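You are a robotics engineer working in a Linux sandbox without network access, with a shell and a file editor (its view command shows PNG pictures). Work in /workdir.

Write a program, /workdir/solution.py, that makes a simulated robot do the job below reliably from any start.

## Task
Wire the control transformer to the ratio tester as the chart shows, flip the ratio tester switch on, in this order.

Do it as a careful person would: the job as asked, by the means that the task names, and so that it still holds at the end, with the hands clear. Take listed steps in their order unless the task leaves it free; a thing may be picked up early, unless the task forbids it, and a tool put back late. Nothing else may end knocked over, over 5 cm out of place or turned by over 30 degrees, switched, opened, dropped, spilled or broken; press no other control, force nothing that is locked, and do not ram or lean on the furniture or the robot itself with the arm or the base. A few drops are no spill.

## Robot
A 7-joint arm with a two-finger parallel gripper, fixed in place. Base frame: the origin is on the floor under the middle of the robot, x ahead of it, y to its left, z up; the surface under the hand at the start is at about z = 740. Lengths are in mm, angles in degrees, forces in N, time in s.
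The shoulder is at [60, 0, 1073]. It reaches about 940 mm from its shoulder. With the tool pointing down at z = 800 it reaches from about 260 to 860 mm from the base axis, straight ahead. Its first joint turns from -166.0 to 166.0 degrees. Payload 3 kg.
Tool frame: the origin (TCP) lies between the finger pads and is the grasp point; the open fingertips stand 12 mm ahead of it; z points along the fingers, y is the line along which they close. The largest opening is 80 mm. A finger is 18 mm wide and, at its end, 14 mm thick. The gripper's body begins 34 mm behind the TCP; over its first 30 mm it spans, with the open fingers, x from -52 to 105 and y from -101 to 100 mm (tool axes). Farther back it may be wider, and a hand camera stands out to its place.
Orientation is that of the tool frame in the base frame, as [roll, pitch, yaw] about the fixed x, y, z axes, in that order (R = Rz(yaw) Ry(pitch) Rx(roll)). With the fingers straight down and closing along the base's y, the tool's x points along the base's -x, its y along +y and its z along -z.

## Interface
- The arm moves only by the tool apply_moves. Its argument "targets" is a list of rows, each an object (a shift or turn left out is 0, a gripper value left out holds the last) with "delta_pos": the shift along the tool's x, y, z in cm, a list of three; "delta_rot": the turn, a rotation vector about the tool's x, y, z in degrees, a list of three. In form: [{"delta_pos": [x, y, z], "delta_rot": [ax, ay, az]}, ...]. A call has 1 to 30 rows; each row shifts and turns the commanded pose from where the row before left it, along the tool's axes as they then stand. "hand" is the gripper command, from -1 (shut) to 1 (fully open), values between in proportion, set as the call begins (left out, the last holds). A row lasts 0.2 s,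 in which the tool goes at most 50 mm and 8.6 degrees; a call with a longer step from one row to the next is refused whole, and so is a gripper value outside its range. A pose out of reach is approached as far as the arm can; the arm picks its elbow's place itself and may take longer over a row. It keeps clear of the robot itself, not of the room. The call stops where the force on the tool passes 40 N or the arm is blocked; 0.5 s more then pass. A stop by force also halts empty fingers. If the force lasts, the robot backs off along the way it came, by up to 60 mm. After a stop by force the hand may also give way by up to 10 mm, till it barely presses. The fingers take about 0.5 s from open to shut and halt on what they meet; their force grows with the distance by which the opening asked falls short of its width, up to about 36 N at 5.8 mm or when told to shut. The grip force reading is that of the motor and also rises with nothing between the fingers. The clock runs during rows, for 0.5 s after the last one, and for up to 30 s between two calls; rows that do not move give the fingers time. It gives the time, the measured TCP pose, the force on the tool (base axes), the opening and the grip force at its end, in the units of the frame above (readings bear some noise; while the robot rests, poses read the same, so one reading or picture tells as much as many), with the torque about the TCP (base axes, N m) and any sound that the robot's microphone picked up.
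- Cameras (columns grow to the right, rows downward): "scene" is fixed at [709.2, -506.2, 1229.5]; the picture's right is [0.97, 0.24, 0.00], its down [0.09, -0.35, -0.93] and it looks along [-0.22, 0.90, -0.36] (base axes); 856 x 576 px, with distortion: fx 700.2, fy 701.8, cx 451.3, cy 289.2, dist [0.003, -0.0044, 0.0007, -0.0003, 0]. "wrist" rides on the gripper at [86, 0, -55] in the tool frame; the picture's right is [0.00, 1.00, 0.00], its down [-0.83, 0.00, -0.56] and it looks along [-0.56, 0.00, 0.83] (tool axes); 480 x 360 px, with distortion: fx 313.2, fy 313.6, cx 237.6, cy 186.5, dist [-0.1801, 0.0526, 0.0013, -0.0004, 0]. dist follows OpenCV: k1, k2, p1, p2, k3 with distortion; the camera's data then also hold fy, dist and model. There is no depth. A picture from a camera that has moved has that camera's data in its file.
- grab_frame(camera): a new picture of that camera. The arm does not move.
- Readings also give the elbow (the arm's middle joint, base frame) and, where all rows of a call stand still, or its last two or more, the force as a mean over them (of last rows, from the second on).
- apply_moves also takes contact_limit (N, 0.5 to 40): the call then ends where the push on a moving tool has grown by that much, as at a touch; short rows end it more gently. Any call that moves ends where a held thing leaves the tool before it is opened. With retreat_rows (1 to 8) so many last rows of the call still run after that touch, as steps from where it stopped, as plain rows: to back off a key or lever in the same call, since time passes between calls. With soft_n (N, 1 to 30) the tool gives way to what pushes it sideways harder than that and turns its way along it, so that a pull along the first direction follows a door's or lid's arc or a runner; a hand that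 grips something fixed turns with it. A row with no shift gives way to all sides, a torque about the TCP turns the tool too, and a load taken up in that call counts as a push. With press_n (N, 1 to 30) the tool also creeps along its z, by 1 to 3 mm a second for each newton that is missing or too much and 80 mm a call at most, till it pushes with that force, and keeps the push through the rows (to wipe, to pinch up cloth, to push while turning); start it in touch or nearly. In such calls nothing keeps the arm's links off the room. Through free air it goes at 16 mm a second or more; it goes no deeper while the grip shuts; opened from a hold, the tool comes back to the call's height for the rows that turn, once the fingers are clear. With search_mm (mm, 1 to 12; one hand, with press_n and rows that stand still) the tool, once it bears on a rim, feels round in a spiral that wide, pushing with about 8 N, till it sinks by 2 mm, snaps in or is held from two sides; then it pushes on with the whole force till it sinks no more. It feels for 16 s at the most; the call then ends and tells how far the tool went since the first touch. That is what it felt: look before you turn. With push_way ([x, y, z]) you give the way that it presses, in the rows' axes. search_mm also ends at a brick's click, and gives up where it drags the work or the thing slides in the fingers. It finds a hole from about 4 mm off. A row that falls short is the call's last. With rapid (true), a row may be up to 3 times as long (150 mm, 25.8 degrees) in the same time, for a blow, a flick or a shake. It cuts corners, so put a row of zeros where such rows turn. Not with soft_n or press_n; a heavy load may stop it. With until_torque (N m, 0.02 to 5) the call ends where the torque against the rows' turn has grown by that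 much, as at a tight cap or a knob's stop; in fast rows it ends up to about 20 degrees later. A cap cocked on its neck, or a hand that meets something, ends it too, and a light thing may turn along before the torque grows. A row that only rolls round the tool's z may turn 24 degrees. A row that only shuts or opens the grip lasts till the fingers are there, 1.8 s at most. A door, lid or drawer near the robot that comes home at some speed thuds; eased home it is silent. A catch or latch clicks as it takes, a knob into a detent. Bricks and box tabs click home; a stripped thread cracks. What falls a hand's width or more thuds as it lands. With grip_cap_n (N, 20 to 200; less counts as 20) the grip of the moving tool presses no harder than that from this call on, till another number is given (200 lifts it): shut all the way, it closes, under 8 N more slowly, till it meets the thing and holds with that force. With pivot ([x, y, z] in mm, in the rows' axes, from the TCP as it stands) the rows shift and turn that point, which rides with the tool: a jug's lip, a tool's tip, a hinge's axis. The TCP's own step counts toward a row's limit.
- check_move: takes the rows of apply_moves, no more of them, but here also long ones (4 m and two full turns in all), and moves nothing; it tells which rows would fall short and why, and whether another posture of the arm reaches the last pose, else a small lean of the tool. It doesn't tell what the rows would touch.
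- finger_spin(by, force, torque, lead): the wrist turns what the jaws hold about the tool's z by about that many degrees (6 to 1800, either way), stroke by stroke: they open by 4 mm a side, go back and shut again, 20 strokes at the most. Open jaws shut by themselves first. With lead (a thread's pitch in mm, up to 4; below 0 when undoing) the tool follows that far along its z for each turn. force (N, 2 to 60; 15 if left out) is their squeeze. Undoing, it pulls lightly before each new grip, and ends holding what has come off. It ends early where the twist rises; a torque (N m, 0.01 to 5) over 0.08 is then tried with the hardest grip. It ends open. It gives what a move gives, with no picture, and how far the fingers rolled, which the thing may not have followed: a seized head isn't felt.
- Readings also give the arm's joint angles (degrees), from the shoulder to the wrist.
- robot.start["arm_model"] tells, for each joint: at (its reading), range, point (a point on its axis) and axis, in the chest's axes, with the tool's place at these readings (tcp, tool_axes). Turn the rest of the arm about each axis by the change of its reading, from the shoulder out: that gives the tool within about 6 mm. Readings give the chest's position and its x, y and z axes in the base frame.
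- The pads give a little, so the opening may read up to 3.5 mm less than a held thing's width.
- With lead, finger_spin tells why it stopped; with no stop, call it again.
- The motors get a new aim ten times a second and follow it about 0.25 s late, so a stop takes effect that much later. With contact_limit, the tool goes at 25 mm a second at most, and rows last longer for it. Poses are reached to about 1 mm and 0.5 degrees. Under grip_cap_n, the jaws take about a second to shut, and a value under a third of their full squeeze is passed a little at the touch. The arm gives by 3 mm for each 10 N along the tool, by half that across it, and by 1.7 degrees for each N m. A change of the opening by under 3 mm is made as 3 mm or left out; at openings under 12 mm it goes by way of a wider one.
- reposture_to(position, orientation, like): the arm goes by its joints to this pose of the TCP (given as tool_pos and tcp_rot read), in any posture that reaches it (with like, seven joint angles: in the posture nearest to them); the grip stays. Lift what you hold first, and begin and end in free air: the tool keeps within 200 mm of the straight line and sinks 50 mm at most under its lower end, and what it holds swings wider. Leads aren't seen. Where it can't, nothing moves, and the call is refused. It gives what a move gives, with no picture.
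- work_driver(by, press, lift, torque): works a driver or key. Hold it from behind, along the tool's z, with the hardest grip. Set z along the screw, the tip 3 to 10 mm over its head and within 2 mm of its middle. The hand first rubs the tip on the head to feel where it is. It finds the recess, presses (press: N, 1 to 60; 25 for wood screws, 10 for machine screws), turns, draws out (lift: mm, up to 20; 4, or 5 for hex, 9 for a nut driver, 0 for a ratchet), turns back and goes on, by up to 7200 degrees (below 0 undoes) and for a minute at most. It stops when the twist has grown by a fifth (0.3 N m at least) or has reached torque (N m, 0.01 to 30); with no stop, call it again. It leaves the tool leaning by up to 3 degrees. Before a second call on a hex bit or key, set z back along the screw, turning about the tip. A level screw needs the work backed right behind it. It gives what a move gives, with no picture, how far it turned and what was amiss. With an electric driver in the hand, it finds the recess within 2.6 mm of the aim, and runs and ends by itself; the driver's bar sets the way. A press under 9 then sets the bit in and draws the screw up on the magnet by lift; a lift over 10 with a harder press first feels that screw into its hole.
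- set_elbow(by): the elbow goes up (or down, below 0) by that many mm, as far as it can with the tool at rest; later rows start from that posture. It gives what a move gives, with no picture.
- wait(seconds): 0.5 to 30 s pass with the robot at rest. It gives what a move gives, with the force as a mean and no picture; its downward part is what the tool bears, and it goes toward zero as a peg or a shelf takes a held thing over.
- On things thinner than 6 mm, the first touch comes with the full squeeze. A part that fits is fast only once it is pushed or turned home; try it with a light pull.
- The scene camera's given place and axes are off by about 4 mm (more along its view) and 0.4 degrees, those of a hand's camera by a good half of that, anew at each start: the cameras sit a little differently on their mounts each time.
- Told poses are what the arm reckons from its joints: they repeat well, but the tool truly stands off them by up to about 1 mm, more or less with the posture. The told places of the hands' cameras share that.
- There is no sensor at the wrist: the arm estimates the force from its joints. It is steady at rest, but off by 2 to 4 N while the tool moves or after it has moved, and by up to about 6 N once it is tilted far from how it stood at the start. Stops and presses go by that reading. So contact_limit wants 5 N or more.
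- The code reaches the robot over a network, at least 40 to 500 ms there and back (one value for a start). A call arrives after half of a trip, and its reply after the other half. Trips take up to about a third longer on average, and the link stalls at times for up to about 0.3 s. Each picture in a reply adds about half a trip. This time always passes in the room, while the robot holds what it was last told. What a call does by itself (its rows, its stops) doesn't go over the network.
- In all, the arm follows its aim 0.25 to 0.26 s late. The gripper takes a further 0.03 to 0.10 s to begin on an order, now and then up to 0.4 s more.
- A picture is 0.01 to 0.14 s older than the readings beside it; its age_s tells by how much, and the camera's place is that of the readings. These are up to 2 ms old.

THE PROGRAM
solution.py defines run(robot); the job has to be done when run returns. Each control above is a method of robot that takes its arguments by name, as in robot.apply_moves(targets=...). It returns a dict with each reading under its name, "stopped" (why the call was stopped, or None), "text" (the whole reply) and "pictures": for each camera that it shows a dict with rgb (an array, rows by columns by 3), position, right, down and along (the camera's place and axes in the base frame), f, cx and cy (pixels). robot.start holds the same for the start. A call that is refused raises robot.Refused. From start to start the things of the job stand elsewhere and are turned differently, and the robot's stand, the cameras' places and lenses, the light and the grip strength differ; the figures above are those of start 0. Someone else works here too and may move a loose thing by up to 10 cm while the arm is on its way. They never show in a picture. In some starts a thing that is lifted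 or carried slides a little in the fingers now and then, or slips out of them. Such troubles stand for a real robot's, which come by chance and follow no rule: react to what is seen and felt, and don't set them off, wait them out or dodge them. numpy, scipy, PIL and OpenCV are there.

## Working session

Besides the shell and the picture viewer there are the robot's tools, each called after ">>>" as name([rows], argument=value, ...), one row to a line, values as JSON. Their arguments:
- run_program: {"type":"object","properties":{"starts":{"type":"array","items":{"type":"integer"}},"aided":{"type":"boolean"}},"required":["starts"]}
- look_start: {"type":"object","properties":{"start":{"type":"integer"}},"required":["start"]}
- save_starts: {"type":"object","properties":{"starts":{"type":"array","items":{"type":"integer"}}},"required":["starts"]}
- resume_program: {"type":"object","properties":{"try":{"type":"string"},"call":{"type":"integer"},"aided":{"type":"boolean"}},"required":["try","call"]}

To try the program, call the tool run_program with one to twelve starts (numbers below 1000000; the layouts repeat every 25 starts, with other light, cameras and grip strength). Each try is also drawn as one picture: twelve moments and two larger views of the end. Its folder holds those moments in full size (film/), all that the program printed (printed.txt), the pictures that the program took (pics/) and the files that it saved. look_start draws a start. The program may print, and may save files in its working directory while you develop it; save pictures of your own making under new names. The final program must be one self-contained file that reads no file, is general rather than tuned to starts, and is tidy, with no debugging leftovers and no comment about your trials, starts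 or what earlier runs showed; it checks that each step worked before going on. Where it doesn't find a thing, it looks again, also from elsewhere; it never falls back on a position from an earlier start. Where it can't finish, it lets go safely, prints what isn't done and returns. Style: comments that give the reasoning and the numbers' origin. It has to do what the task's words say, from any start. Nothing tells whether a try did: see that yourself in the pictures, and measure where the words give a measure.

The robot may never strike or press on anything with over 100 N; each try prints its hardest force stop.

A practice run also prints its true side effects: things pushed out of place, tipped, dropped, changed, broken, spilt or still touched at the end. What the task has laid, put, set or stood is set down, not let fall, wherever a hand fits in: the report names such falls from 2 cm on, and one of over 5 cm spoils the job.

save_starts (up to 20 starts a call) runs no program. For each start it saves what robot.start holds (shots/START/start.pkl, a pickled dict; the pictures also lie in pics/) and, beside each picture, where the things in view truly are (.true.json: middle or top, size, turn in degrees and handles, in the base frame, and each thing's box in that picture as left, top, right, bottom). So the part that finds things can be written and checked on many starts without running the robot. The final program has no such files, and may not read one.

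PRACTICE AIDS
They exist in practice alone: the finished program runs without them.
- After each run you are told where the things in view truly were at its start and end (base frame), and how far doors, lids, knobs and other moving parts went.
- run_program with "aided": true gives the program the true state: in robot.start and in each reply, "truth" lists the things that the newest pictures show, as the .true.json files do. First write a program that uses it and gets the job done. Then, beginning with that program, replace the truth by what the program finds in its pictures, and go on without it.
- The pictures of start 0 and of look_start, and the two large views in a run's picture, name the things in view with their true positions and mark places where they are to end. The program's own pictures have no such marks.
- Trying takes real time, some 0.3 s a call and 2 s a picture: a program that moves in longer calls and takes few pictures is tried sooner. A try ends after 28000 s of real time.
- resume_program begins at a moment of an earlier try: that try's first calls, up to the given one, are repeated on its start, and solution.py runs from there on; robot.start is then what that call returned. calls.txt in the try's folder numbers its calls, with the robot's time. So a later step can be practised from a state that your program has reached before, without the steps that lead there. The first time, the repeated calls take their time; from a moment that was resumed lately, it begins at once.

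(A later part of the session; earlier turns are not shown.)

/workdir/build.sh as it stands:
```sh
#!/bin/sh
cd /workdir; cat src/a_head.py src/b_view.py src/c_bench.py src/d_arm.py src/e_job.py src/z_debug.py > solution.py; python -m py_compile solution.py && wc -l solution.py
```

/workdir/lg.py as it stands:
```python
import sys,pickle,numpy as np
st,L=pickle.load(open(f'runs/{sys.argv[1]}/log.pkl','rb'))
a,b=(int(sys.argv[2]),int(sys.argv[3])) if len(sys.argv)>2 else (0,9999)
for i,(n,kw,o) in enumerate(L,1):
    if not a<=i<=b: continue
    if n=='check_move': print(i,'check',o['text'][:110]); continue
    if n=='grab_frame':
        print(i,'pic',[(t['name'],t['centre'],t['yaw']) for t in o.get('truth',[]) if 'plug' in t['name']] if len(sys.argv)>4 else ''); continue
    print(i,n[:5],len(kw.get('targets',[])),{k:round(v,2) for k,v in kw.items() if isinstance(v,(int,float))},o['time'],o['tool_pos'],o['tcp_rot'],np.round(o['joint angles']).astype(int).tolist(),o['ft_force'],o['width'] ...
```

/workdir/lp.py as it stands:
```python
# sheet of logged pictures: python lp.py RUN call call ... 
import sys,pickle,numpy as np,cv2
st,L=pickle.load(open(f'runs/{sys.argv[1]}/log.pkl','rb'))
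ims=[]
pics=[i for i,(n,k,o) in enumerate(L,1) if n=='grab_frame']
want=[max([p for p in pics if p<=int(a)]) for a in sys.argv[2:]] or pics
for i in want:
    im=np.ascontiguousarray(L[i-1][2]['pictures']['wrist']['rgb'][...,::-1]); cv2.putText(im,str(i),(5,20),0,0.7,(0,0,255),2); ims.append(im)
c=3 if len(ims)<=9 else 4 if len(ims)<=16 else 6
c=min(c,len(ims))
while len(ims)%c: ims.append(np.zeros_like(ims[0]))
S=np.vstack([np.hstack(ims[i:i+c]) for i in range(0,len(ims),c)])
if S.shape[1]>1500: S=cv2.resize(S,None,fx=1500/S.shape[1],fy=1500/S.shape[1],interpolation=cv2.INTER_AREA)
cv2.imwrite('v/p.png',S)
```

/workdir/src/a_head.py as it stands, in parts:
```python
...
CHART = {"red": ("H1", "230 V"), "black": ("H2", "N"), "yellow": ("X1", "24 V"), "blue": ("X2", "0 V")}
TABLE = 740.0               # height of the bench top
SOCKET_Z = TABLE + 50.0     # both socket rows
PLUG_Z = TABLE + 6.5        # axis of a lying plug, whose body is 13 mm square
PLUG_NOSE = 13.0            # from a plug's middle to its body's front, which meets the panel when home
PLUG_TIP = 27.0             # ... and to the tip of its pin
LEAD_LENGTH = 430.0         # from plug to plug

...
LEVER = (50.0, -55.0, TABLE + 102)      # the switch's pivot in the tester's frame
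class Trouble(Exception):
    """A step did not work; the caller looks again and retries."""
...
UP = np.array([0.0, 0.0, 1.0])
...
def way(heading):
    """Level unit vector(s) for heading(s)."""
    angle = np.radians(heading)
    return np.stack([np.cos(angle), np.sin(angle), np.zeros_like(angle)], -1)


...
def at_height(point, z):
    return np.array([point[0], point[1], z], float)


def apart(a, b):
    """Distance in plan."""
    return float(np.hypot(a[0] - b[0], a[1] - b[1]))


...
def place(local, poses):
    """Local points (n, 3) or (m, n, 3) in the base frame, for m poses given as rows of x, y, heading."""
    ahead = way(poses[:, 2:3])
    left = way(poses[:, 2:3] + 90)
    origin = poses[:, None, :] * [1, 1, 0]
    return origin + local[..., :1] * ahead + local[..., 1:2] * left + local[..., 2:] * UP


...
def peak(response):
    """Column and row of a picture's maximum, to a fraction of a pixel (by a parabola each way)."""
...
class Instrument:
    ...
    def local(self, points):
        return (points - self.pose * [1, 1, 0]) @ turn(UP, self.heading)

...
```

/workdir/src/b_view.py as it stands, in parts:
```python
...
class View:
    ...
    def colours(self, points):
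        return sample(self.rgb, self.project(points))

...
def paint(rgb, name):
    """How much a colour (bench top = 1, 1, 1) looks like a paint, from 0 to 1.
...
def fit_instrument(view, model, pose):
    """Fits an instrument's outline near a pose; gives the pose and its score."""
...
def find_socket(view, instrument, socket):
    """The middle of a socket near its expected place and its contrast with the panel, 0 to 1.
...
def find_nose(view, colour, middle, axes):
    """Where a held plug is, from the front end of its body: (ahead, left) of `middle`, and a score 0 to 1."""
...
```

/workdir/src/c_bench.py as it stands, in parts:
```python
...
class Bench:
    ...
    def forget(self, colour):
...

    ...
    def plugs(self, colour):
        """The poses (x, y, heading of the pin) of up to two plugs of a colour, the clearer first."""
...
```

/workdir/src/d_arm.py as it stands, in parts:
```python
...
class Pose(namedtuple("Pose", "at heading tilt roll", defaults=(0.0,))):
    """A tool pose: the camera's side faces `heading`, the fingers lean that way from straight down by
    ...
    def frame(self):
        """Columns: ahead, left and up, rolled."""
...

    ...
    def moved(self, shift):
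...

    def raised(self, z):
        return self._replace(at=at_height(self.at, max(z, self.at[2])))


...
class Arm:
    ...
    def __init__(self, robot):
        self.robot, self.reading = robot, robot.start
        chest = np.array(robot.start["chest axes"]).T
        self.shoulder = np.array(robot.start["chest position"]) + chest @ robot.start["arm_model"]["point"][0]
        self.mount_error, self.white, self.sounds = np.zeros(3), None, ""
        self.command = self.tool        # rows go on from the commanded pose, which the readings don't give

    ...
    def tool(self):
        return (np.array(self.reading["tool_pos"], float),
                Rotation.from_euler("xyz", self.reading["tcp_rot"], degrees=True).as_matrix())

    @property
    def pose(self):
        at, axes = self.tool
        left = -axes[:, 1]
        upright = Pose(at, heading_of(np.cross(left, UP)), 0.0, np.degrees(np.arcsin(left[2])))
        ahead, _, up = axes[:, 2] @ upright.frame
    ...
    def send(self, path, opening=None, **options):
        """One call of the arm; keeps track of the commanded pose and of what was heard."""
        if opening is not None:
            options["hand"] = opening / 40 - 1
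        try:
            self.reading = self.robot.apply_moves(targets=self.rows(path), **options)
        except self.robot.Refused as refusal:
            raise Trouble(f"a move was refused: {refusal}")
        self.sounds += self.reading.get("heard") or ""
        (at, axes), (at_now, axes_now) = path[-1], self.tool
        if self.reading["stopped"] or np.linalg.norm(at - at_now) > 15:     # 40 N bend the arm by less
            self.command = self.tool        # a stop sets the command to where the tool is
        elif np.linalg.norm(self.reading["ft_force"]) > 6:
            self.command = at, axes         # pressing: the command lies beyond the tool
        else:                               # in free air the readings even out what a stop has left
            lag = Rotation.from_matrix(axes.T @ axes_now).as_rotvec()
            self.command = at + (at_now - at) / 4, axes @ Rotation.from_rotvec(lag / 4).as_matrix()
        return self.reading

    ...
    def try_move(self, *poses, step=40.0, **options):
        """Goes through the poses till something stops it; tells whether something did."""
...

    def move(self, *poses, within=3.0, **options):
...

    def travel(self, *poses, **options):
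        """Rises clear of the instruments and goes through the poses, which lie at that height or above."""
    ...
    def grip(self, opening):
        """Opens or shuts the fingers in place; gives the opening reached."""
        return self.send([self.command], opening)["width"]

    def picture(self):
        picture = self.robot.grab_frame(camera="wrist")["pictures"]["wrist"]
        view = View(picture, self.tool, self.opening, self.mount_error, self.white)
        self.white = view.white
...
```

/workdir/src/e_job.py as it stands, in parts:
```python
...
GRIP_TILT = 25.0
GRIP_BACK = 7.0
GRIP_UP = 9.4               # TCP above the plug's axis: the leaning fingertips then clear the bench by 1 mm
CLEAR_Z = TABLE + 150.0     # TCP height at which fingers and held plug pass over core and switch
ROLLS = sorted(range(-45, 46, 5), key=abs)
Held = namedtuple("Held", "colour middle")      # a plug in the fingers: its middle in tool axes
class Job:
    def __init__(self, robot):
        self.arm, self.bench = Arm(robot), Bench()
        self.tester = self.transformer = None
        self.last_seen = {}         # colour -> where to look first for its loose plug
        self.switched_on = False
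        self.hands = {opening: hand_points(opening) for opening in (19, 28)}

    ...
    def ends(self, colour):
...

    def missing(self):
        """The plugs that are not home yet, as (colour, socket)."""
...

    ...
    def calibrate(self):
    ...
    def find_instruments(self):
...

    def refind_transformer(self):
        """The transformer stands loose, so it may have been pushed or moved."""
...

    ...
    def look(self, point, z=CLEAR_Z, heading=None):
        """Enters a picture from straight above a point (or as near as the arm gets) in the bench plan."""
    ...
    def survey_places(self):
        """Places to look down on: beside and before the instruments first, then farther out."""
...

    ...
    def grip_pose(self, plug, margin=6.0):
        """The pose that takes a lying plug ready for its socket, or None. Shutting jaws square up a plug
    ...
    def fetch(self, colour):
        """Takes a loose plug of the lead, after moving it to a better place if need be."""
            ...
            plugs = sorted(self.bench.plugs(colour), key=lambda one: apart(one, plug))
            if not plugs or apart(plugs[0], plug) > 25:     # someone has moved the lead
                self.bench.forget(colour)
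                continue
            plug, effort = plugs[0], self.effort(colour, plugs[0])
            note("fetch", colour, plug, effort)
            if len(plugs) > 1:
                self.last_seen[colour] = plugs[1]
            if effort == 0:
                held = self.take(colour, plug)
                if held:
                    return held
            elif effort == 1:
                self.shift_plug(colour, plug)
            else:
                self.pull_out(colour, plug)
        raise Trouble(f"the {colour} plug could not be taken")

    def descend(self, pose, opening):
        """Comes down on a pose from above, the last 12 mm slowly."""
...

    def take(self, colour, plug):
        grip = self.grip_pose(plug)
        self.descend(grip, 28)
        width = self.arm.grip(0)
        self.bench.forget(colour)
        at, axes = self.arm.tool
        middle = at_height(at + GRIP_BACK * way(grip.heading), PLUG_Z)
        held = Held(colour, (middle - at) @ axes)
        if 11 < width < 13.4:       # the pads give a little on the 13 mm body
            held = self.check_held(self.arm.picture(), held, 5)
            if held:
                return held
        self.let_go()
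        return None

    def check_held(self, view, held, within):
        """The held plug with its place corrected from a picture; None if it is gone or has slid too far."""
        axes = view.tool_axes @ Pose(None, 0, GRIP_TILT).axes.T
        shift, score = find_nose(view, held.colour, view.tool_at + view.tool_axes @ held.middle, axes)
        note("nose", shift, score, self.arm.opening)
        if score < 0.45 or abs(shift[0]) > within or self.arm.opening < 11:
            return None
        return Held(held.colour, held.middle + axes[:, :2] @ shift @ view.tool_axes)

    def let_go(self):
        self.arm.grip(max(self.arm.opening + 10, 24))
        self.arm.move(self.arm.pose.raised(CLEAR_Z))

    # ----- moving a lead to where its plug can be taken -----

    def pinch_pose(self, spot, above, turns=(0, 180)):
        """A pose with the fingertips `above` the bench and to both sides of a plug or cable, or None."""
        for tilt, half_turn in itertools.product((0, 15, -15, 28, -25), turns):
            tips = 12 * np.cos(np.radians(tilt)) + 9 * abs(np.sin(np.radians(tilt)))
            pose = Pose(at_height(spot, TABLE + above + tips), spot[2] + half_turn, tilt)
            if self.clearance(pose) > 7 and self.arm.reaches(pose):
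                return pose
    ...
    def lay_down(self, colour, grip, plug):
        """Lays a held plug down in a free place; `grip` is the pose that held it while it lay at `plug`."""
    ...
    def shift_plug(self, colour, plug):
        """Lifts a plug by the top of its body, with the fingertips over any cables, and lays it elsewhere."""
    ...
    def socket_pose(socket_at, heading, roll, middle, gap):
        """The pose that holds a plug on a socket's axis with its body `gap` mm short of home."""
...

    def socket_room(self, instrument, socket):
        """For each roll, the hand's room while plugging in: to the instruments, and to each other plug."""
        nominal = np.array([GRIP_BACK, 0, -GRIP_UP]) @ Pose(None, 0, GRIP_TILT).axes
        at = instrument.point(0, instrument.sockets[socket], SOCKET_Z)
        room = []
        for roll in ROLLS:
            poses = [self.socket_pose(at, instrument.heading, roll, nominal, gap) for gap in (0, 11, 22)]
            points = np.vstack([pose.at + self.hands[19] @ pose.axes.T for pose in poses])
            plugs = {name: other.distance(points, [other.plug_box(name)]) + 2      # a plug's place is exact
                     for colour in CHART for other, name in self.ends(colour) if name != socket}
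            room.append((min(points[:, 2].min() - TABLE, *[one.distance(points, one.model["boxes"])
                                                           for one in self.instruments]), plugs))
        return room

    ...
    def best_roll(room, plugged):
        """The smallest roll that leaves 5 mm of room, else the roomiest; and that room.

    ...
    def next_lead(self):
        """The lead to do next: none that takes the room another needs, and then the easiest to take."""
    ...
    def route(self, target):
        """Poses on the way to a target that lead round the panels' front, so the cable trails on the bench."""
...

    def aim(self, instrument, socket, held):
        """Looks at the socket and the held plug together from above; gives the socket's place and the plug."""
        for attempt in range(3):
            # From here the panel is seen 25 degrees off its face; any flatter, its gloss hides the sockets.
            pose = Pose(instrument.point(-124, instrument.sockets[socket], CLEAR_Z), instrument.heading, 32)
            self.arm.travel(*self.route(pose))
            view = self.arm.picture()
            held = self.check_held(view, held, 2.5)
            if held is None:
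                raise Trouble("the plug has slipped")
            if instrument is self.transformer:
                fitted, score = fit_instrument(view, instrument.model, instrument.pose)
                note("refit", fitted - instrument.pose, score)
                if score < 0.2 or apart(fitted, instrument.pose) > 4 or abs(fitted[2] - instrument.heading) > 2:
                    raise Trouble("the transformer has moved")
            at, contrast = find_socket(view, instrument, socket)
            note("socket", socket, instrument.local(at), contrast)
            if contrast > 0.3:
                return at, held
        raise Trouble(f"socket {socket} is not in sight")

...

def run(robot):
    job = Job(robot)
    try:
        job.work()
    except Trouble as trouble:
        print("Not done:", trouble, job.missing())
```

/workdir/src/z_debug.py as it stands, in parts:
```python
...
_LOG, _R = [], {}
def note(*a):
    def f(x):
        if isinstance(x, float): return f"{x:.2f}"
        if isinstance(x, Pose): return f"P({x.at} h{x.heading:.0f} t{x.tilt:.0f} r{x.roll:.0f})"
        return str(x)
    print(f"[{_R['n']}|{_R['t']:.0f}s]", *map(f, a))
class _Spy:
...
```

View /workdir/v/p.png

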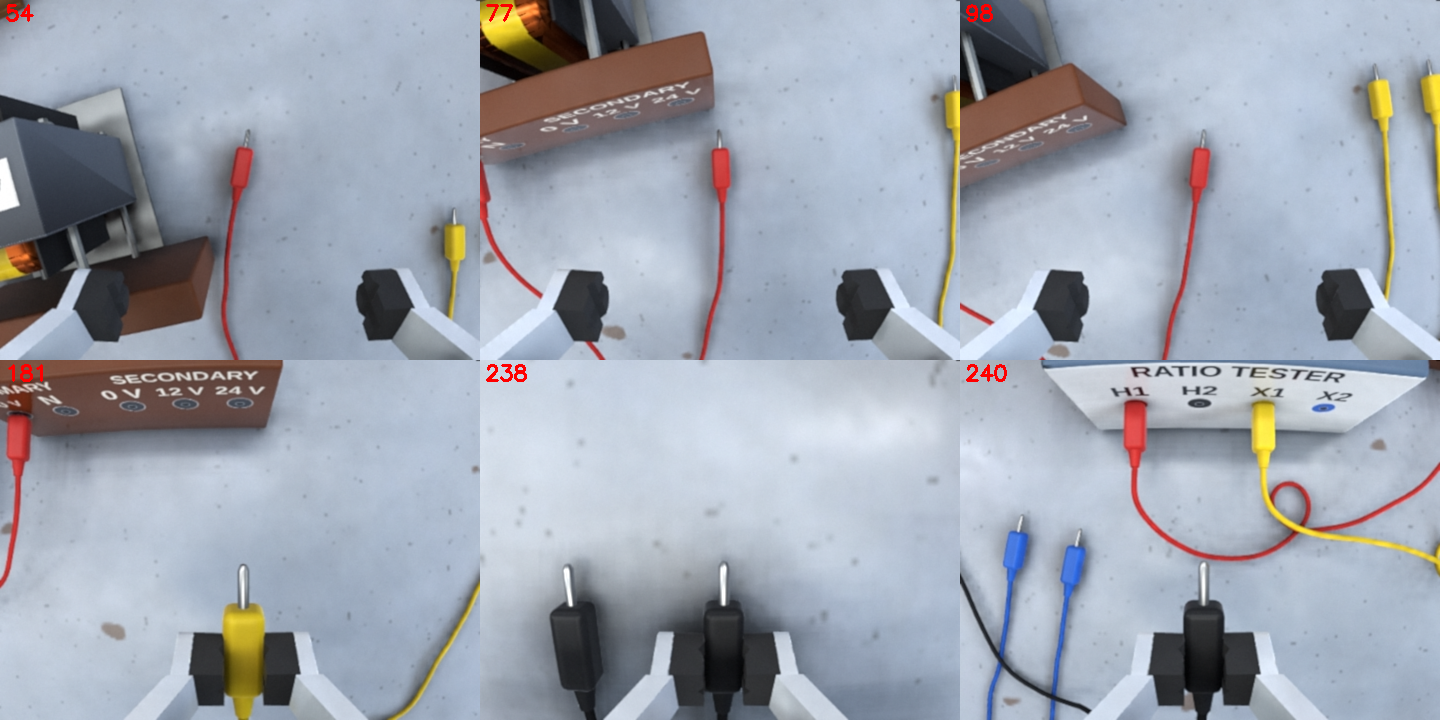

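```bash
cd /workdir; python - <<'EOF'
p='src/d_arm.py'; s=open(p).read()
s=s.replace('''        self.command = self.tool        # rows''','''        self.holding = 0.0              # the opening at which the fingers shut on something
        self.command = self.tool        # rows''')
s=s.replace('''            options["hand"] = opening / 40 - 1
''','''            options["hand"], self.holding = opening / 40 - 1, 0.0
''')
s=s.replace('''as_matrix()
        return self.reading

    def is_at''','''as_matrix()
        if self.opening < self.holding / 2:
            self.holding = 0.0
            raise Trouble("the lead has slipped out of the fingers")
        return self.reading

    def is_at''')
s=s.replace('''        """Opens or shuts the fingers in place; gives the opening reached."""
        return self.send([self.command], opening)["width"]
''','''        """Opens or shuts the fingers in place; gives the opening reached."""
        self.send([self.command], opening)
        if opening == 0 and self.opening > 0.8:
            self.holding = self.opening
        return self.opening
''')
open(p,'w').write(s)

p='src/b_view.py'; s=open(p).read()
s+='''

def find_tail(view, colour, instrument, socket):
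    """How far a plug stands out of its socket, from the shoulders at its body's rear, and a score 0 to 1."""
    offsets = np.arange(-60, 61) / 2
    f, l = np.meshgrid(offsets, offsets, indexing="ij")
    rear = np.stack([f - PLUG_BODY, l + instrument.sockets[socket], np.full(f.shape, SOCKET_Z)], -1)
    rgb = view.colours(place(rear.reshape(-1, 3), instrument.pose[None]).reshape(rear.shape))
    f, l = f[36:-36, 36:-36], np.abs(l[36:-36, 36:-36])
    body, beside = (f > 0) & (f < 8) & (l < 6.5), (f < 0) & (f > -8) & (l > 4) & (l < 9)
    kernel = np.float32(body / body.sum() - beside / beside.sum())
    window = cv2.filter2D(np.float32(paint(rgb, colour)), -1, kernel)[30:73, 52:-52]    # 15 out, 6 in, 4 across
    return (30 - peak(window)[1]) / 2, float(window.max())
'''
open(p,'w').write(s)

p='src/a_head.py'; s=open(p).read()
s=s.replace('''LEAD_LENGTH =''','''PLUG_BODY = 30.0            # length of the body, which tapers into the cable behind that
LEAD_LENGTH =''')
open(p,'w').write(s)

p='src/e_job.py'; s=open(p).read()
s=s.replace('''        self.switched_on = False
''','''        self.held = None
        self.switched_on = False
''')
s=s.replace('''            if effort == 0:
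                held = self.take(colour, plug)
                if held:
                    return held
            elif effort == 1:
                self.shift_plug(colour, plug)
''','''            if effort == 0:
                return self.take(colour, plug)
            if effort == 1:
                self.shift_plug(colour, plug)
''')
a=s.index('    def take(self'); b=s.index('    # ----- moving a lead to where')
s=s[:a]+'''    def take(self, colour, plug):
        grip = self.grip_pose(plug)
        self.descend(grip, 28)
        self.bench.forget(colour)
        if not 11 < self.arm.grip(0) < 13.4:        # the pads give a little on the 13 mm body
            raise Trouble(f"the fingers did not shut squarely on the {colour} plug")
        at, axes = self.arm.tool
        self.held = Held(colour, (at_height(at + GRIP_BACK * way(grip.heading), PLUG_Z) - at) @ axes)
        self.arm.move(grip.moved(35 * UP))          # out of the hand's own shadow
        self.check_held(self.arm.picture(), 5)

    def check_held(self, view, within):
        """Corrects the held plug's place from a picture, unless it has slid too far to be trusted."""
        colour, middle = self.held
        axes = view.tool_axes @ Pose(None, 0, GRIP_TILT).axes.T
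        shift, score = find_nose(view, colour, view.tool_at + view.tool_axes @ middle, axes)
        note("nose", shift, score, self.arm.opening)
        if score < 0.45 or abs(shift[0]) > within:
            raise Trouble(f"the {colour} plug has slid in the fingers")
        self.held = Held(colour, middle + axes[:, :2] @ shift @ view.tool_axes)

    def let_go(self):
        self.held = None
        self.arm.grip(min(max(self.arm.opening + 10, 24), 80))
        self.arm.move(self.arm.pose.raised(CLEAR_Z))

    def put_away(self):
        """Empties the hand: a plug that is still held is laid on the bench."""
        if self.held and self.arm.holding:
            pose = self.arm.pose
            grip = Pose(at_height(pose.at, PLUG_Z + GRIP_UP), pose.heading, GRIP_TILT)
            self.lay_down(self.held.colour, grip, np.array([*(pose.at + GRIP_BACK * way(pose.heading))[:2], pose.heading]))
        else:
            self.let_go()

'''+s[b:]
a=s.index('    def aim(self'); b=s.index('def run(robot)')
s=s[:a]+'''    def aim(self, instrument, socket):
        """Looks at the socket and the held plug together from above; gives the socket's place."""
        # From here the panel is seen 22 degrees off its face; any flatter, its gloss hides the sockets.
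        pose = Pose(instrument.point(-124, instrument.sockets[socket], CLEAR_Z), instrument.heading, 32)
        self.arm.travel(*self.route(pose))
        view = self.arm.picture()
        self.check_held(view, 2.5)
        if instrument is self.transformer:
            fitted, score = fit_instrument(view, instrument.model, instrument.pose)
            note("refit", fitted - instrument.pose, score)
            if score < 0.2 or apart(fitted, instrument.pose) > 7 or abs(fitted[2] - instrument.heading) > 3:
                raise Trouble("the transformer has moved")
        at, contrast = find_socket(view, instrument, socket)
        note("socket", socket, instrument.local(at), contrast)
        if contrast < 0.3:
            raise Trouble(f"socket {socket} is not in sight")
        return at

    def roll_for(self, instrument, socket):
        others = (self.tester.plugged | self.transformer.plugged) - {socket}
        roll, room = self.best_roll(self.socket_room(instrument, socket), others)
        note("roll", roll, room)
        return roll

    def plug_in(self, instrument, socket):
        at, roll = self.aim(instrument, socket), self.roll_for(instrument, socket)
        home = self.socket_pose(at, instrument.heading, roll, self.held.middle, 0)
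        pin = PLUG_TIP - PLUG_NOSE
        before = home.backed(pin + 8)
        self.arm.travel(before.raised(CLEAR_Z))
        self.arm.move(before.moved(15 * UP), step=30)
        self.arm.move(before, step=8)
        # A socket takes a pin from 1.7 mm off. Height is the least certain, so the touches go up and down first.
        for left, up in ((0, 0), (0, 2.2), (0, -2.2), (2.2, 1), (-2.2, -1), (-2.2, 1), (2.2, -1), (0, 4.4), (0, -4.4)):
            guess = home.moved(home.frame @ [0, left, up])
            self.arm.move(guess.backed(pin + 3), step=8)
            stopped = self.arm.try_move(guess.backed(pin - 6), step=1.5, contact_limit=7)
            note("probe", left, up, self.gap(guess), self.arm.reading["ft_force"], stopped)
            if self.gap(guess) < pin - 2:
                break
        else:
            self.arm.move(before, step=8)
            raise Trouble(f"the pin did not find socket {socket}")
        snapped = self.push_home(guess)
        instrument.plugged.add(socket)
        self.leave_plug()
        if not snapped:
            self.inspect(instrument)

    def gap(self, home):
        return (home.at - self.arm.tool[0]) @ way(home.heading)

    def push_home(self, home):
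        """Pushes a started plug till it is heard to snap in; in steps, so as not to shove the transformer.

        The arm gives by about 3 mm for each 10 N, so the last steps aim beyond home.
        """
        self.arm.sounds = ""
        for gap in (1, -2, -4, -6, -8, -10):
            stopped = self.arm.try_move(home.backed(gap), step=2)
            note("push", gap, self.gap(home), self.arm.reading["ft_force"], stopped, self.arm.sounds, self.arm.opening)
            if "snap" in self.arm.sounds or stopped or self.gap(home) < -3:
                break
        self.arm.try_move(self.arm.pose)        # ease off, or the opened hand would spring forward
        return "snap" in self.arm.sounds

    def leave_plug(self):
        """Opens just enough to pass the neighbouring plugs, and lifts off along the fingers' faces."""
        self.held = None
        self.arm.grip(19)
        pose = self.arm.pose
        off = pose.moved(pose.frame @ [-3, 0, 24])
        self.arm.move(off, off.raised(CLEAR_Z), step=24)

    def connect(self, colour):
        """Plugs in the loose ends of a lead, the first into the instrument that it lies nearer to."""
        while any(colour == other for other, _ in self.missing()):
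            self.fetch(colour)
            self.plug_in(*min([end for end in self.ends(colour) if end[1] not in end[0].plugged],
                              key=lambda end: apart(end[0].pose, self.arm.pose.at)))

    # ----- checking the wiring -----

    def inspect(self, instrument):
        """Looks down on an instrument's plugs. One that stands out is pushed home; one that is gone counts as
        missing again. Tells whether all were home."""
        if instrument is self.transformer:
            self.refind_transformer()
        self.arm.travel(Pose(instrument.point(-47 - PLUG_BODY, 0, CLEAR_Z), instrument.heading, 30), opening=80)
        view, all_home = self.arm.picture(), True
        for colour, socket in [(colour, socket) for colour in CHART for socket in CHART[colour]
                               if socket in instrument.plugged]:
            gap, score = find_tail(view, colour, instrument, socket)
            note("tail", socket, gap, score)
            if score < 0.3:
                instrument.plugged.discard(socket)
                self.bench.forget(colour)
            elif gap > 3:
                self.reseat(instrument, socket, gap)
            all_home &= score >= 0.3 and gap <= 3
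        return all_home

    def reseat(self, instrument, socket, gap):
        home = self.socket_pose(instrument.point(0, instrument.sockets[socket], SOCKET_Z), instrument.heading,
                                self.roll_for(instrument, socket), USUAL_HOLD, 0)
        grip = home.backed(gap)
        above = grip.moved(24 * grip.frame[:, 2])
        self.arm.travel(above.raised(CLEAR_Z), opening=20)
        self.arm.move(above, step=24)
        self.arm.move(grip, step=5)
        if 11 < self.arm.grip(0) < 14:
            self.push_home(home)
        self.leave_plug()

    # ----- the switch -----

    def switch_on(self):
        f, l, z = LEVER
        self.look(self.tester.point(f, l, 0), TABLE + 190, self.tester.heading)
        start = Pose(self.tester.point(f - 36, l, z + 28), self.tester.heading, 0)
        self.arm.travel(start.raised(CLEAR_Z + 10), opening=0)
        self.arm.move(start, step=15)
        for push in range(8, 36, 3):
            self.arm.try_move(start.moved(push * way(self.tester.heading)), step=2)
            note("switch", push, self.tester.local(self.arm.tool[0]), self.arm.reading["ft_force"], self.arm.reading.get("heard"), self.arm.reading["stopped"])
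        self.arm.move(start.moved(10 * way(self.tester.heading)), start.raised(CLEAR_Z + 30), step=20)
        self.look(self.tester.point(f, l, 0), TABLE + 190, self.tester.heading)
        self.switched_on = True

    def work(self):
        """Does the steps that are left, in their order."""
        if self.tester is None:
            self.calibrate()
            self.find_instruments()
            note("instruments", self.tester.pose, self.transformer.pose)
            for point in self.survey_places()[0][:2]:
                self.look(point, TABLE + 290)
        else:
            self.put_away()
            self.refind_transformer()
        while self.missing():
            self.connect(self.next_lead())
        if not all([self.inspect(instrument) for instrument in self.instruments]):
            raise Trouble("a plug was not home")
        self.switch_on()


def run(robot):
    job = Job(robot)
    for _ in range(6):
        try:
            job.work()
            return
        except Trouble as trouble:
            pass
    print("Not done:", job.missing())
'''
s=s.replace('''        nominal = np.array([GRIP_BACK, 0, -GRIP_UP]) @ Pose(None, 0, GRIP_TILT).axes
''','').replace('roll, nominal, gap)','roll, USUAL_HOLD, gap)')
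s=s.replace('''CLEAR_Z = TABLE''','''USUAL_HOLD = np.array([GRIP_BACK, 0, -GRIP_UP]) @ Pose(None, 0, GRIP_TILT).axes     # plug's middle in tool axes
CLEAR_Z = TABLE''')
open(p,'w').write(s)
p='src/d_arm.py'; s=open(p).read()
s=s.replace('''    def raised(self''','''    def backed(self, length):
        return self.moved(-length * way(self.heading))

    def raised(self''')
open(p,'w').write(s)

# quieter debugging: everything goes to notes.txt, only troubles are printed
p='src/z_debug.py'; s=open(p).read()
s=s.replace('''    print(f"[{_R['n']}|{_R['t']:.0f}s]", *map(f, a))''','''    line = " ".join([f"[{_R['n']}|{_R['t']:.0f}s]", *map(f, a)])
    open("notes.txt", "a").write(line + "\\n")
    if a[0] in ("TROUBLE", "end"): print(line[:170])''')
open(p,'w').write(s)
EOF
./build.sh
```

```text
1380 solution.py
```

>>> run_program(starts=[5,12,13,20], aided=true)

```text
start 5: the program ran to its end; ended at 495 s after 352 calls; force stops 1, the hardest at 42 N; side effects: none; picture: runs/014_start5/film.png
truly, at the start (base frame, mm): red test lead middle [572.0, -206.0, 742.0]; red plug middle [710.0, -193.0, 746.0], turned -95.0 degrees; red plug middle [705.0, -243.0, 746.0], turned -95.0 degrees; black test lead middle [451.0, 508.0, 742.0]; black plug middle [588.0, 526.0, 746.0], turned -93.0 degrees; black plug middle [585.0, 476.0, 746.0], turned -93.0 degrees; yellow test lead middle [448.0, -311.0, 742.0]; yellow plug middle [586.0, -320.0, 746.0], turned -104.0 degrees; yellow plug middle [574.0, -368.0, 746.0], turned -104.0 degrees; blue test lead middle [360.0, 398.0, 742.0]; blue plug middle [498.0, 390.0, 746.0], turned -103.0 degrees; blue plug middle [487.0, 342.0, 746.0], turned -103.0 degrees; ratio tester switch middle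 [631.0, 170.0, 862.0], turned to -25.0 degrees (shut -25.0, open 25.0)
truly, at the end (base frame, mm): red test lead middle [538.0, 170.0, 769.0]; red plug middle [577.0, 285.0, 790.0], turned -90.0 degrees; red plug middle [641.0, 41.0, 790.0], turned -95.0 degrees; black test lead middle [512.0, 117.0, 766.0]; black plug middle [637.0, 7.0, 790.0], turned -96.0 degrees; black plug middle [576.0, 245.0, 790.0], turned -90.0 degrees; yellow test lead middle [521.0, 46.0, 774.0]; yellow plug middle [627.0, -106.0, 790.0], turned -96.0 degrees; yellow plug middle [577.0, 205.0, 790.0], turned -89.0 degrees; blue test lead middle [500.0, 49.0, 767.0]; blue plug middle [634.0, -39.0, 790.0], turned -95.0 degrees; blue plug middle [576.0, 165.0, 790.0], turned -90.0 degrees; ratio tester switch middle [650.0, 170.0, 862.0], turned to 25.0 degrees (shut -25.0, open 25.0); control transformer middle [722.0, -40.0, 802.0], turned -95.0 degrees
truly, parts that move: ratio tester switch turns from -25 (shut) to 25 (open) degrees: -25 at the start, -25 to 25 on the way, 25 at the end
[352|494s] end

start 12: the program ran to its end; ended at 349 s after 340 calls; force stops 0; side effects: none; picture: runs/014_start12/film.png
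truly, at the start (base frame, mm): red test lead middle [477.0, 90.0, 742.0]; red plug middle [548.0, 208.0, 746.0], turned -41.0 degrees; red plug middle [586.0, 175.0, 746.0], turned -41.0 degrees; black test lead middle [-84.0, 694.0, 742.0]; black plug middle [46.0, 740.0, 746.0], turned -81.0 degrees; black plug middle [54.0, 691.0, 746.0], turned -81.0 degrees; yellow test lead middle [683.0, 117.0, 742.0]; yellow plug middle [696.0, 254.0, 746.0], turned -16.0 degrees; yellow plug middle [744.0, 241.0, 746.0], turned -16.0 degrees; blue test lead middle [138.0, 732.0, 742.0]; blue plug middle [236.0, 831.0, 746.0], turned -80.0 degrees; blue plug middle [245.0, 781.0, 746.0], turned -80.0 degrees; ratio tester switch middle [396.0, 566.0, 862.0], turned to -25.0 degrees (shut -25.0, open 25.0)
truly, at the end (base frame, mm): red test lead middle [280.0, 457.0, 765.0]; red plug middle [431.0, 441.0, 790.0], turned -54.0 degrees; red plug middle [277.0, 609.0, 790.0], turned -45.0 degrees; black test lead middle [301.0, 431.0, 766.0]; black plug middle [451.0, 413.0, 790.0], turned -54.0 degrees; black plug middle [306.0, 581.0, 790.0], turned -45.0 degrees; yellow test lead middle [362.0, 381.0, 769.0]; yellow plug middle [519.0, 322.0, 790.0], turned -54.0 degrees; yellow plug middle [333.0, 552.0, 790.0], turned -45.0 degrees; blue test lead middle [330.0, 387.0, 770.0]; blue plug middle [478.0, 376.0, 790.0], turned -53.0 degrees; blue plug middle [362.0, 524.0, 790.0], turned -45.0 degrees; ratio tester switch middle [410.0, 579.0, 862.0], turned to 25.0 degrees (shut -25.0, open 25.0); control transformer middle [546.0, 434.0, 802.0], turned -53.0 degrees
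truly, parts that move: ratio tester switch turns from -25 (shut) to 25 (open) degrees: -25 at the start, -25 to 25 on the way, 25 at the end
[340|349s] end

start 13: the program ran to its end; ended at 375 s after 351 calls; force stops 0; side effects: none; picture: runs/014_start13/film.png
truly, at the start (base frame, mm): red test lead middle [480.0, 105.0, 742.0]; red plug middle [512.0, 239.0, 746.0], turned -24.0 degrees; red plug middle [558.0, 218.0, 746.0], turned -24.0 degrees; black test lead middle [-77.0, 635.0, 742.0]; black plug middle [52.0, 685.0, 746.0], turned -79.0 degrees; black plug middle [61.0, 636.0, 746.0], turned -79.0 degrees; yellow test lead middle [679.0, 155.0, 742.0]; yellow plug middle [796.0, 228.0, 746.0], turned -69.0 degrees; yellow plug middle [815.0, 181.0, 746.0], turned -69.0 degrees; blue test lead middle [189.0, 480.0, 742.0]; blue plug middle [219.0, 615.0, 746.0], turned -23.0 degrees; blue plug middle [265.0, 596.0, 746.0], turned -23.0 degrees; ratio tester switch middle [432.0, 531.0, 862.0], turned to -25.0 degrees (shut -25.0, open 25.0)
truly, at the end (base frame, mm): red test lead middle [354.0, 437.0, 766.0]; red plug middle [521.0, 439.0, 790.0], turned -60.0 degrees; red plug middle [312.0, 574.0, 790.0], turned -45.0 degrees; black test lead middle [373.0, 407.0, 766.0]; black plug middle [539.0, 410.0, 790.0], turned -60.0 degrees; black plug middle [340.0, 545.0, 790.0], turned -45.0 degrees; yellow test lead middle [425.0, 359.0, 770.0]; yellow plug middle [368.0, 517.0, 790.0], turned -45.0 degrees; blue test lead middle [404.0, 350.0, 770.0]; blue plug middle [563.0, 371.0, 790.0], turned -60.0 degrees; blue plug middle [397.0, 489.0, 790.0], turned -45.0 degrees; ratio tester switch middle [445.0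, 544.0, 862.0], turned to 25.0 degrees (shut -25.0, open 25.0); control transformer middle [636.0, 421.0, 802.0], turned -59.0 degrees
truly, parts that move: ratio tester switch turns from -25 (shut) to 25 (open) degrees: -25 at the start, -25 to 25 on the way, 25 at the end
[322|328s] TROUBLE a plug was not home work<run<run<<module> [589.3, 306.4, 890.6] [-25.5, 35.0, 52.1, 123.6, -69.7, 21.8, -131.5] [1.1, 0.6, -0.7]
[351|375s] end

start 20: the program ran to its end; ended at 409 s after 281 calls; force stops 0; side effects: none; picture: runs/014_start20/film.png
truly, at the start (base frame, mm): red test lead middle [564.0, 57.0, 742.0]; red plug middle [648.0, 166.0, 746.0], turned -48.0 degrees; red plug middle [681.0, 129.0, 746.0], turned -48.0 degrees; black test lead middle [96.0, 660.0, 742.0]; black plug middle [161.0, 782.0, 746.0], turned -39.0 degrees; black plug middle [200.0, 751.0, 746.0], turned -39.0 degrees; yellow test lead middle [792.0, 113.0, 742.0]; yellow plug middle [854.0, 236.0, 746.0], turned -37.0 degrees; yellow plug middle [894.0, 206.0, 746.0], turned -37.0 degrees; blue test lead middle [234.0, 385.0, 742.0]; blue plug middle [283.0, 514.0, 746.0], turned -31.0 degrees; blue plug middle [325.0, 488.0, 746.0], turned -31.0 degrees; ratio tester switch middle [467.0, 495.0, 862.0], turned to -25.0 degrees (shut -25.0, open 25.0)
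truly, at the end (base frame, mm): red test lead middle [399.0, 409.0, 766.0]; red plug middle [565.0, 429.0, 790.0], turned -51.0 degrees; red plug middle [348.0, 539.0, 790.0], turned -45.0 degrees; black test lead middle [421.0, 381.0, 767.0]; black plug middle [587.0, 403.0, 790.0], turned -51.0 degrees; black plug middle [375.0, 509.0, 790.0], turned -45.0 degrees; yellow test lead middle [474.0, 336.0, 774.0]; yellow plug middle [659.0, 315.0, 790.0], turned -51.0 degrees; yellow plug middle [404.0, 482.0, 790.0], turned -46.0 degrees; blue test lead middle [345.0, 354.0, 753.0]; blue plug middle [432.0, 453.0, 790.0], turned -45.0 degrees; blue plug middle [325.0, 487.0, 746.0], turned 11.0 degrees; ratio tester switch middle [467.0, 495.0, 862.0], turned to -25.0 degrees (shut -25.0, open 25.0); control transformer middle [681.0, 428.0, 802.0], turned -51.0 degrees
truly, parts that move: ratio tester switch turns from -25 (shut) to 25 (open) degrees: -25 at the start, -25 to -25 on the way, -25 at the end
[230|307s] TROUBLE the blue lead can't be reached pull_out<fetch<connect<work [300.2, 450.5, 890.3] [3.5, 18.1, 48.5, 139.1, -99.5, 8.5, -92.1] [0.4, -2.8, -0.2]
[241|327s] TROUBLE the blue lead can't be reached pull_out<fetch<connect<work [301.3, 450.3, 889.0] [5.2, 17.6, 47.0, 139.0, -99.5, 8.8, -91.6] [0.4, -2.1, -1.8]
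[248|348s] TROUBLE the blue lead can't be reached pull_out<fetch<connect<work [300.1, 449.8, 889.2] [6.5, 17.2, 45.5, 139.0, -100.3, 7.7, -91.0] [-1.0, -3.7, -0.6]
[259|366s] TROUBLE the blue lead can't be reached pull_out<fetch<connect<work [299.6, 452.6, 889.3] [6.6, 17.4, 45.8, 138.8, -99.5, 8.3, -91.7] [-0.2, -2.2, 0.0]
[270|386s] TROUBLE the blue lead can't be reached pull_out<fetch<connect<work [300.2, 449.3, 890.0] [7.1, 16.9, 44.8, 139.0, -100.5, 7.3, -90.6] [0.7, -0.6, 1.0]
[281|406s] TROUBLE the blue lead can't be reached pull_out<fetch<connect<work [299.8, 449.0, 889.7] [7.9, 16.5, 44.0, 139.1, -100.1, 7.2, -90.6] [0.3, -0.9, -0.9]
Not done: [('blue', '0 V')]
[281|406s] end
```

```bash
cd /workdir; for s in 5 12 13; do echo == $s; grep -h -E "switch|tail|travel short" runs/014_start$s/notes.txt | cut -c1-150; done; grep -E "fetch|pull" runs/014_start20/notes.txt | head -12; python lg.py 014_start5 | grep -E "stopped" | cut -c1-250; python lp.py 014_start20 230 ; cp v/p.png v/p1.png; python lp.py 014_start13 305 309 312 322 338 351
```

```text
== 5
[240|331s] tail H1 -0.36 0.96
[240|331s] tail H2 -0.17 0.97
[240|331s] tail X1 3.23 0.96
[329|454s] tail H1 -0.68 0.96
[329|454s] tail H2 -0.44 0.97
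[329|454s] tail X1 -0.79 0.95
[329|454s] tail X2 -0.81 0.97
[333|468s] tail 230 V 0.74 0.96
[333|468s] tail N 1.78 0.97
[333|468s] tail 24 V 2.67 0.95
[333|468s] tail 0 V 0.31 0.96
[339|477s] switch 8 [ 22.2 -55.3 870.2] [-2.0, 1.6, 1.8] None None
[340|478s] switch 11 [ 23.2 -55.  870.4] [-8.6, 1.3, 5.5] None None
[341|480s] switch 14 [ 25.  -55.  871.6] [-14.0, 1.2, 8.4] None None
[342|481s] switch 17 [ 29.7 -54.5 870.9] [-7.5, 0.5, 4.8] None None
[343|483s] switch 20 [ 33.  -54.6 870.7] [-4.9, 1.0, 2.3] None None
[344|484s] switch 23 [ 37.4 -55.  869.4] [-1.6, 1.1, 2.7] click None
[345|486s] switch 26 [ 40.1 -55.2 869.7] [-1.5, 0.8, 1.8] None None
[346|487s] switch 29 [ 43.2 -55.1 870. ] [-1.6, 1.3, 1.4] None None
[347|488s] switch 32 [ 43.7 -55.2 870.2] [-9.9, 2.0, 3.2] None None
[348|490s] switch 35 [ 43.9 -55.2 870.3] [-18.3, -0.6, 5.3] None None
== 12
[317|316s] tail H1 -0.06 0.97
[317|316s] tail H2 -1.14 0.90
[317|316s] tail X1 0.08 0.96
[317|316s] tail X2 -0.56 0.97
[321|330s] tail 230 V 0.31 0.97
[321|330s] tail N 0.73 0.92
[321|330s] tail 24 V 1.37 0.94
[321|330s] tail 0 V 0.04 0.96
[327|336s] switch 8 [ 21.8 -54.8 870.6] [-1.1, -0.8, 0.9] None None
[328|337s] switch 11 [ 23.5 -54.8 871.3] [-5.2, -6.9, 3.9] None None
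[329|338s] switch 14 [ 26.5 -54.7 871.7] [-3.9, -4.5, 2.9] None None
[330|340s] switch 17 [ 30.7 -55.  871.3] [-2.7, -0.8, 2.1] None None
[331|340s] switch 20 [ 33.3 -55.  870.1] [-3.0, -0.7, 1.9] None None
[332|341s] switch 23 [ 37.7 -55.3 869.2] [-1.1, -0.4, -0.5] click None
[333|342s] switch 26 [ 40.3 -54.9 869.9] [0.0, 0.0, -0.7] None None
[334|343s] switch 29 [ 42.8 -55.4 870. ] [-1.2, 0.0, -1.4] None None
[335|344s] switch 32 [ 42.9 -55.6 870. ] [-6.8, -9.3, 0.6] None None
[336|346s] switch 35 [ 43.  -55.6 870. ] [-12.5, -17.1, 2.6] None None
== 13
[292|279s] tail H1 3.16 0.97
[305|297s] tail H2 2.32 0.90
[305|297s] tail X1 2.80 0.97
[305|297s] tail X2 1.60 0.98
[309|310s] tail 230 V 2.57 0.97
[309|310s] tail N 2.09 0.94
[309|310s] tail 24 V 3.96 0.95
[322|328s] tail 0 V 1.93 0.93
[328|343s] tail H1 1.85 0.97
[328|343s] tail H2 2.40 0.90
[328|343s] tail X1 3.00 0.97
[328|343s] tail X2 1.65 0.98
[332|356s] tail 230 V 2.82 0.97
[332|356s] tail N 2.22 0.94
[332|356s] tail 24 V 2.20 0.95
[332|356s] tail 0 V 1.84 0.94
[338|363s] switch 8 [ 21.8 -55.3 870.6] [-2.1, -2.5, 1.5] None None
[339|364s] switch 11 [ 23.9 -55.  870.5] [-3.6, -3.6, 2.8] None None
[340|365s] switch 14 [ 28.1 -55.4 870.1] [-2.2, -1.1, 1.4] None None
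[341|366s] switch 17 [ 31.6 -55.4 869.8] [-1.6, -0.5, 0.4] None None
[342|367s] switch 20 [ 35. -55. 870.] [-0.8, 0.8, 0.7] click None
[343|368s] switch 23 [ 37.4 -54.8 869.8] [-0.6, 0.6, -0.2] None None
[344|368s] switch 26 [ 39.8 -55.1 870.1] [-0.7, 0.1, 0.2] None None
[345|369s] switch 29 [ 42.2 -55.3 869.8] [-3.0, -3.2, 2.0] None None
[346|370s] switch 32 [ 42.2 -55.2 869.9] [-8.0, -10.3, 3.6] None None
[347|372s] switch 35 [ 42.4 -55.2 869.9] [-15.1, -20.0, 6.2] None None
[30|39s] fetch red [647. 166.  43.] 0
[58|79s] fetch red [679.8 136.5 329. ] 0
[89|116s] fetch black [199.2 750.   52. ] 0
[117|154s] fetch black [176.  740.2 100. ] 0
[146|191s] fetch yellow [853.5 236.8  53. ] 0
[174|230s] fetch yellow [881.2 209.   12. ] 0
[201|268s] fetch blue [282.  513.5  59. ] 0
[226|307s] fetch blue [325.  487.5 102. ] 2
[230|307s] TROUBLE the blue lead can't be reached pull_out<fetch<connect<work [300.2, 450.5, 890.3] [3.5, 18.1, 48.5, 139.1, -99.5, 8.5, -92.1] [0.4, -2.8, -0.2]
[237|327s] fetch blue [324.8 487.2 102. ] 2
[241|327s] TROUBLE the blue lead can't be reached pull_out<fetch<connect<work [301.3, 450.3, 889.0] [5.2, 17.6, 47.0, 139.0, -99.5, 8.8, -91.6] [0.4, -2.1, -1.8]
[248|348s] fetch blue [324.2 490.2 103. ] 2
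105 apply 6 {'contact_limit': 7} 150.1 [556.3, 286.0, 800.2] [-179.9, -25.2, -0.2] [28, 30, -2, 125, -76, 10, -80] [-0.5, 1.1, 2.4] 12.1 stopped in row 5: the force on the tool changed by as much as was asked; the commanded pose now lies on the row's
167 apply 6 {'contact_limit': 7} 230.1 [620.1, 9.0, 799.6] [180.0, -25.0, -5.1] [13, 34, -22, 122, -94, -12, -82] [-1.0, 0.2, 3.1] 12.2 stopped in row 6: the force on the tool changed by as much as was asked; the commanded pose now lies on the row's 
226 apply 6 {'contact_limit': 7} 306.8 [558.1, 205.3, 798.0] [-179.9, -24.9, 0.1] [-11, 31, 27, 129, -98, 18, -76] [-1.6, 1.1, 0.4] 12.1 stopped in row 6: the force on the tool changed by as much as was asked; the commanded pose now lies on the row's
228 apply 7 {'contact_limit': 7} 310.0 [556.9, 205.9, 802.7] [-179.9, -24.9, -0.4] [-11, 30, 27, 130, -97, 18, -76] [-1.7, 1.7, 2.4] 12.1 stopped in row 5: the force on the tool changed by as much as was asked; the commanded pose now lies on the row'
230 apply 7 {'contact_limit': 7} 313.8 [561.3, 205.1, 797.4] [179.8, -25.2, 0.0] [-10, 31, 27, 129, -98, 18, -76] [-2.1, 2.0, 3.0] 12.1 stopped in row 7: the force on the tool changed by as much as was asked; the commanded pose now lies on the row's 
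235 apply 7 {} 324.3 [566.8, 205.6, 798.3] [179.6, -23.7, -0.2] [-10, 31, 26, 128, -92, 18, -81] [-3.4, -0.7, 4.6] 12.1 stopped in row 7: the force on the tool passed its limit at 42 N (the readings are from after the stop); the commanded pose is now
```

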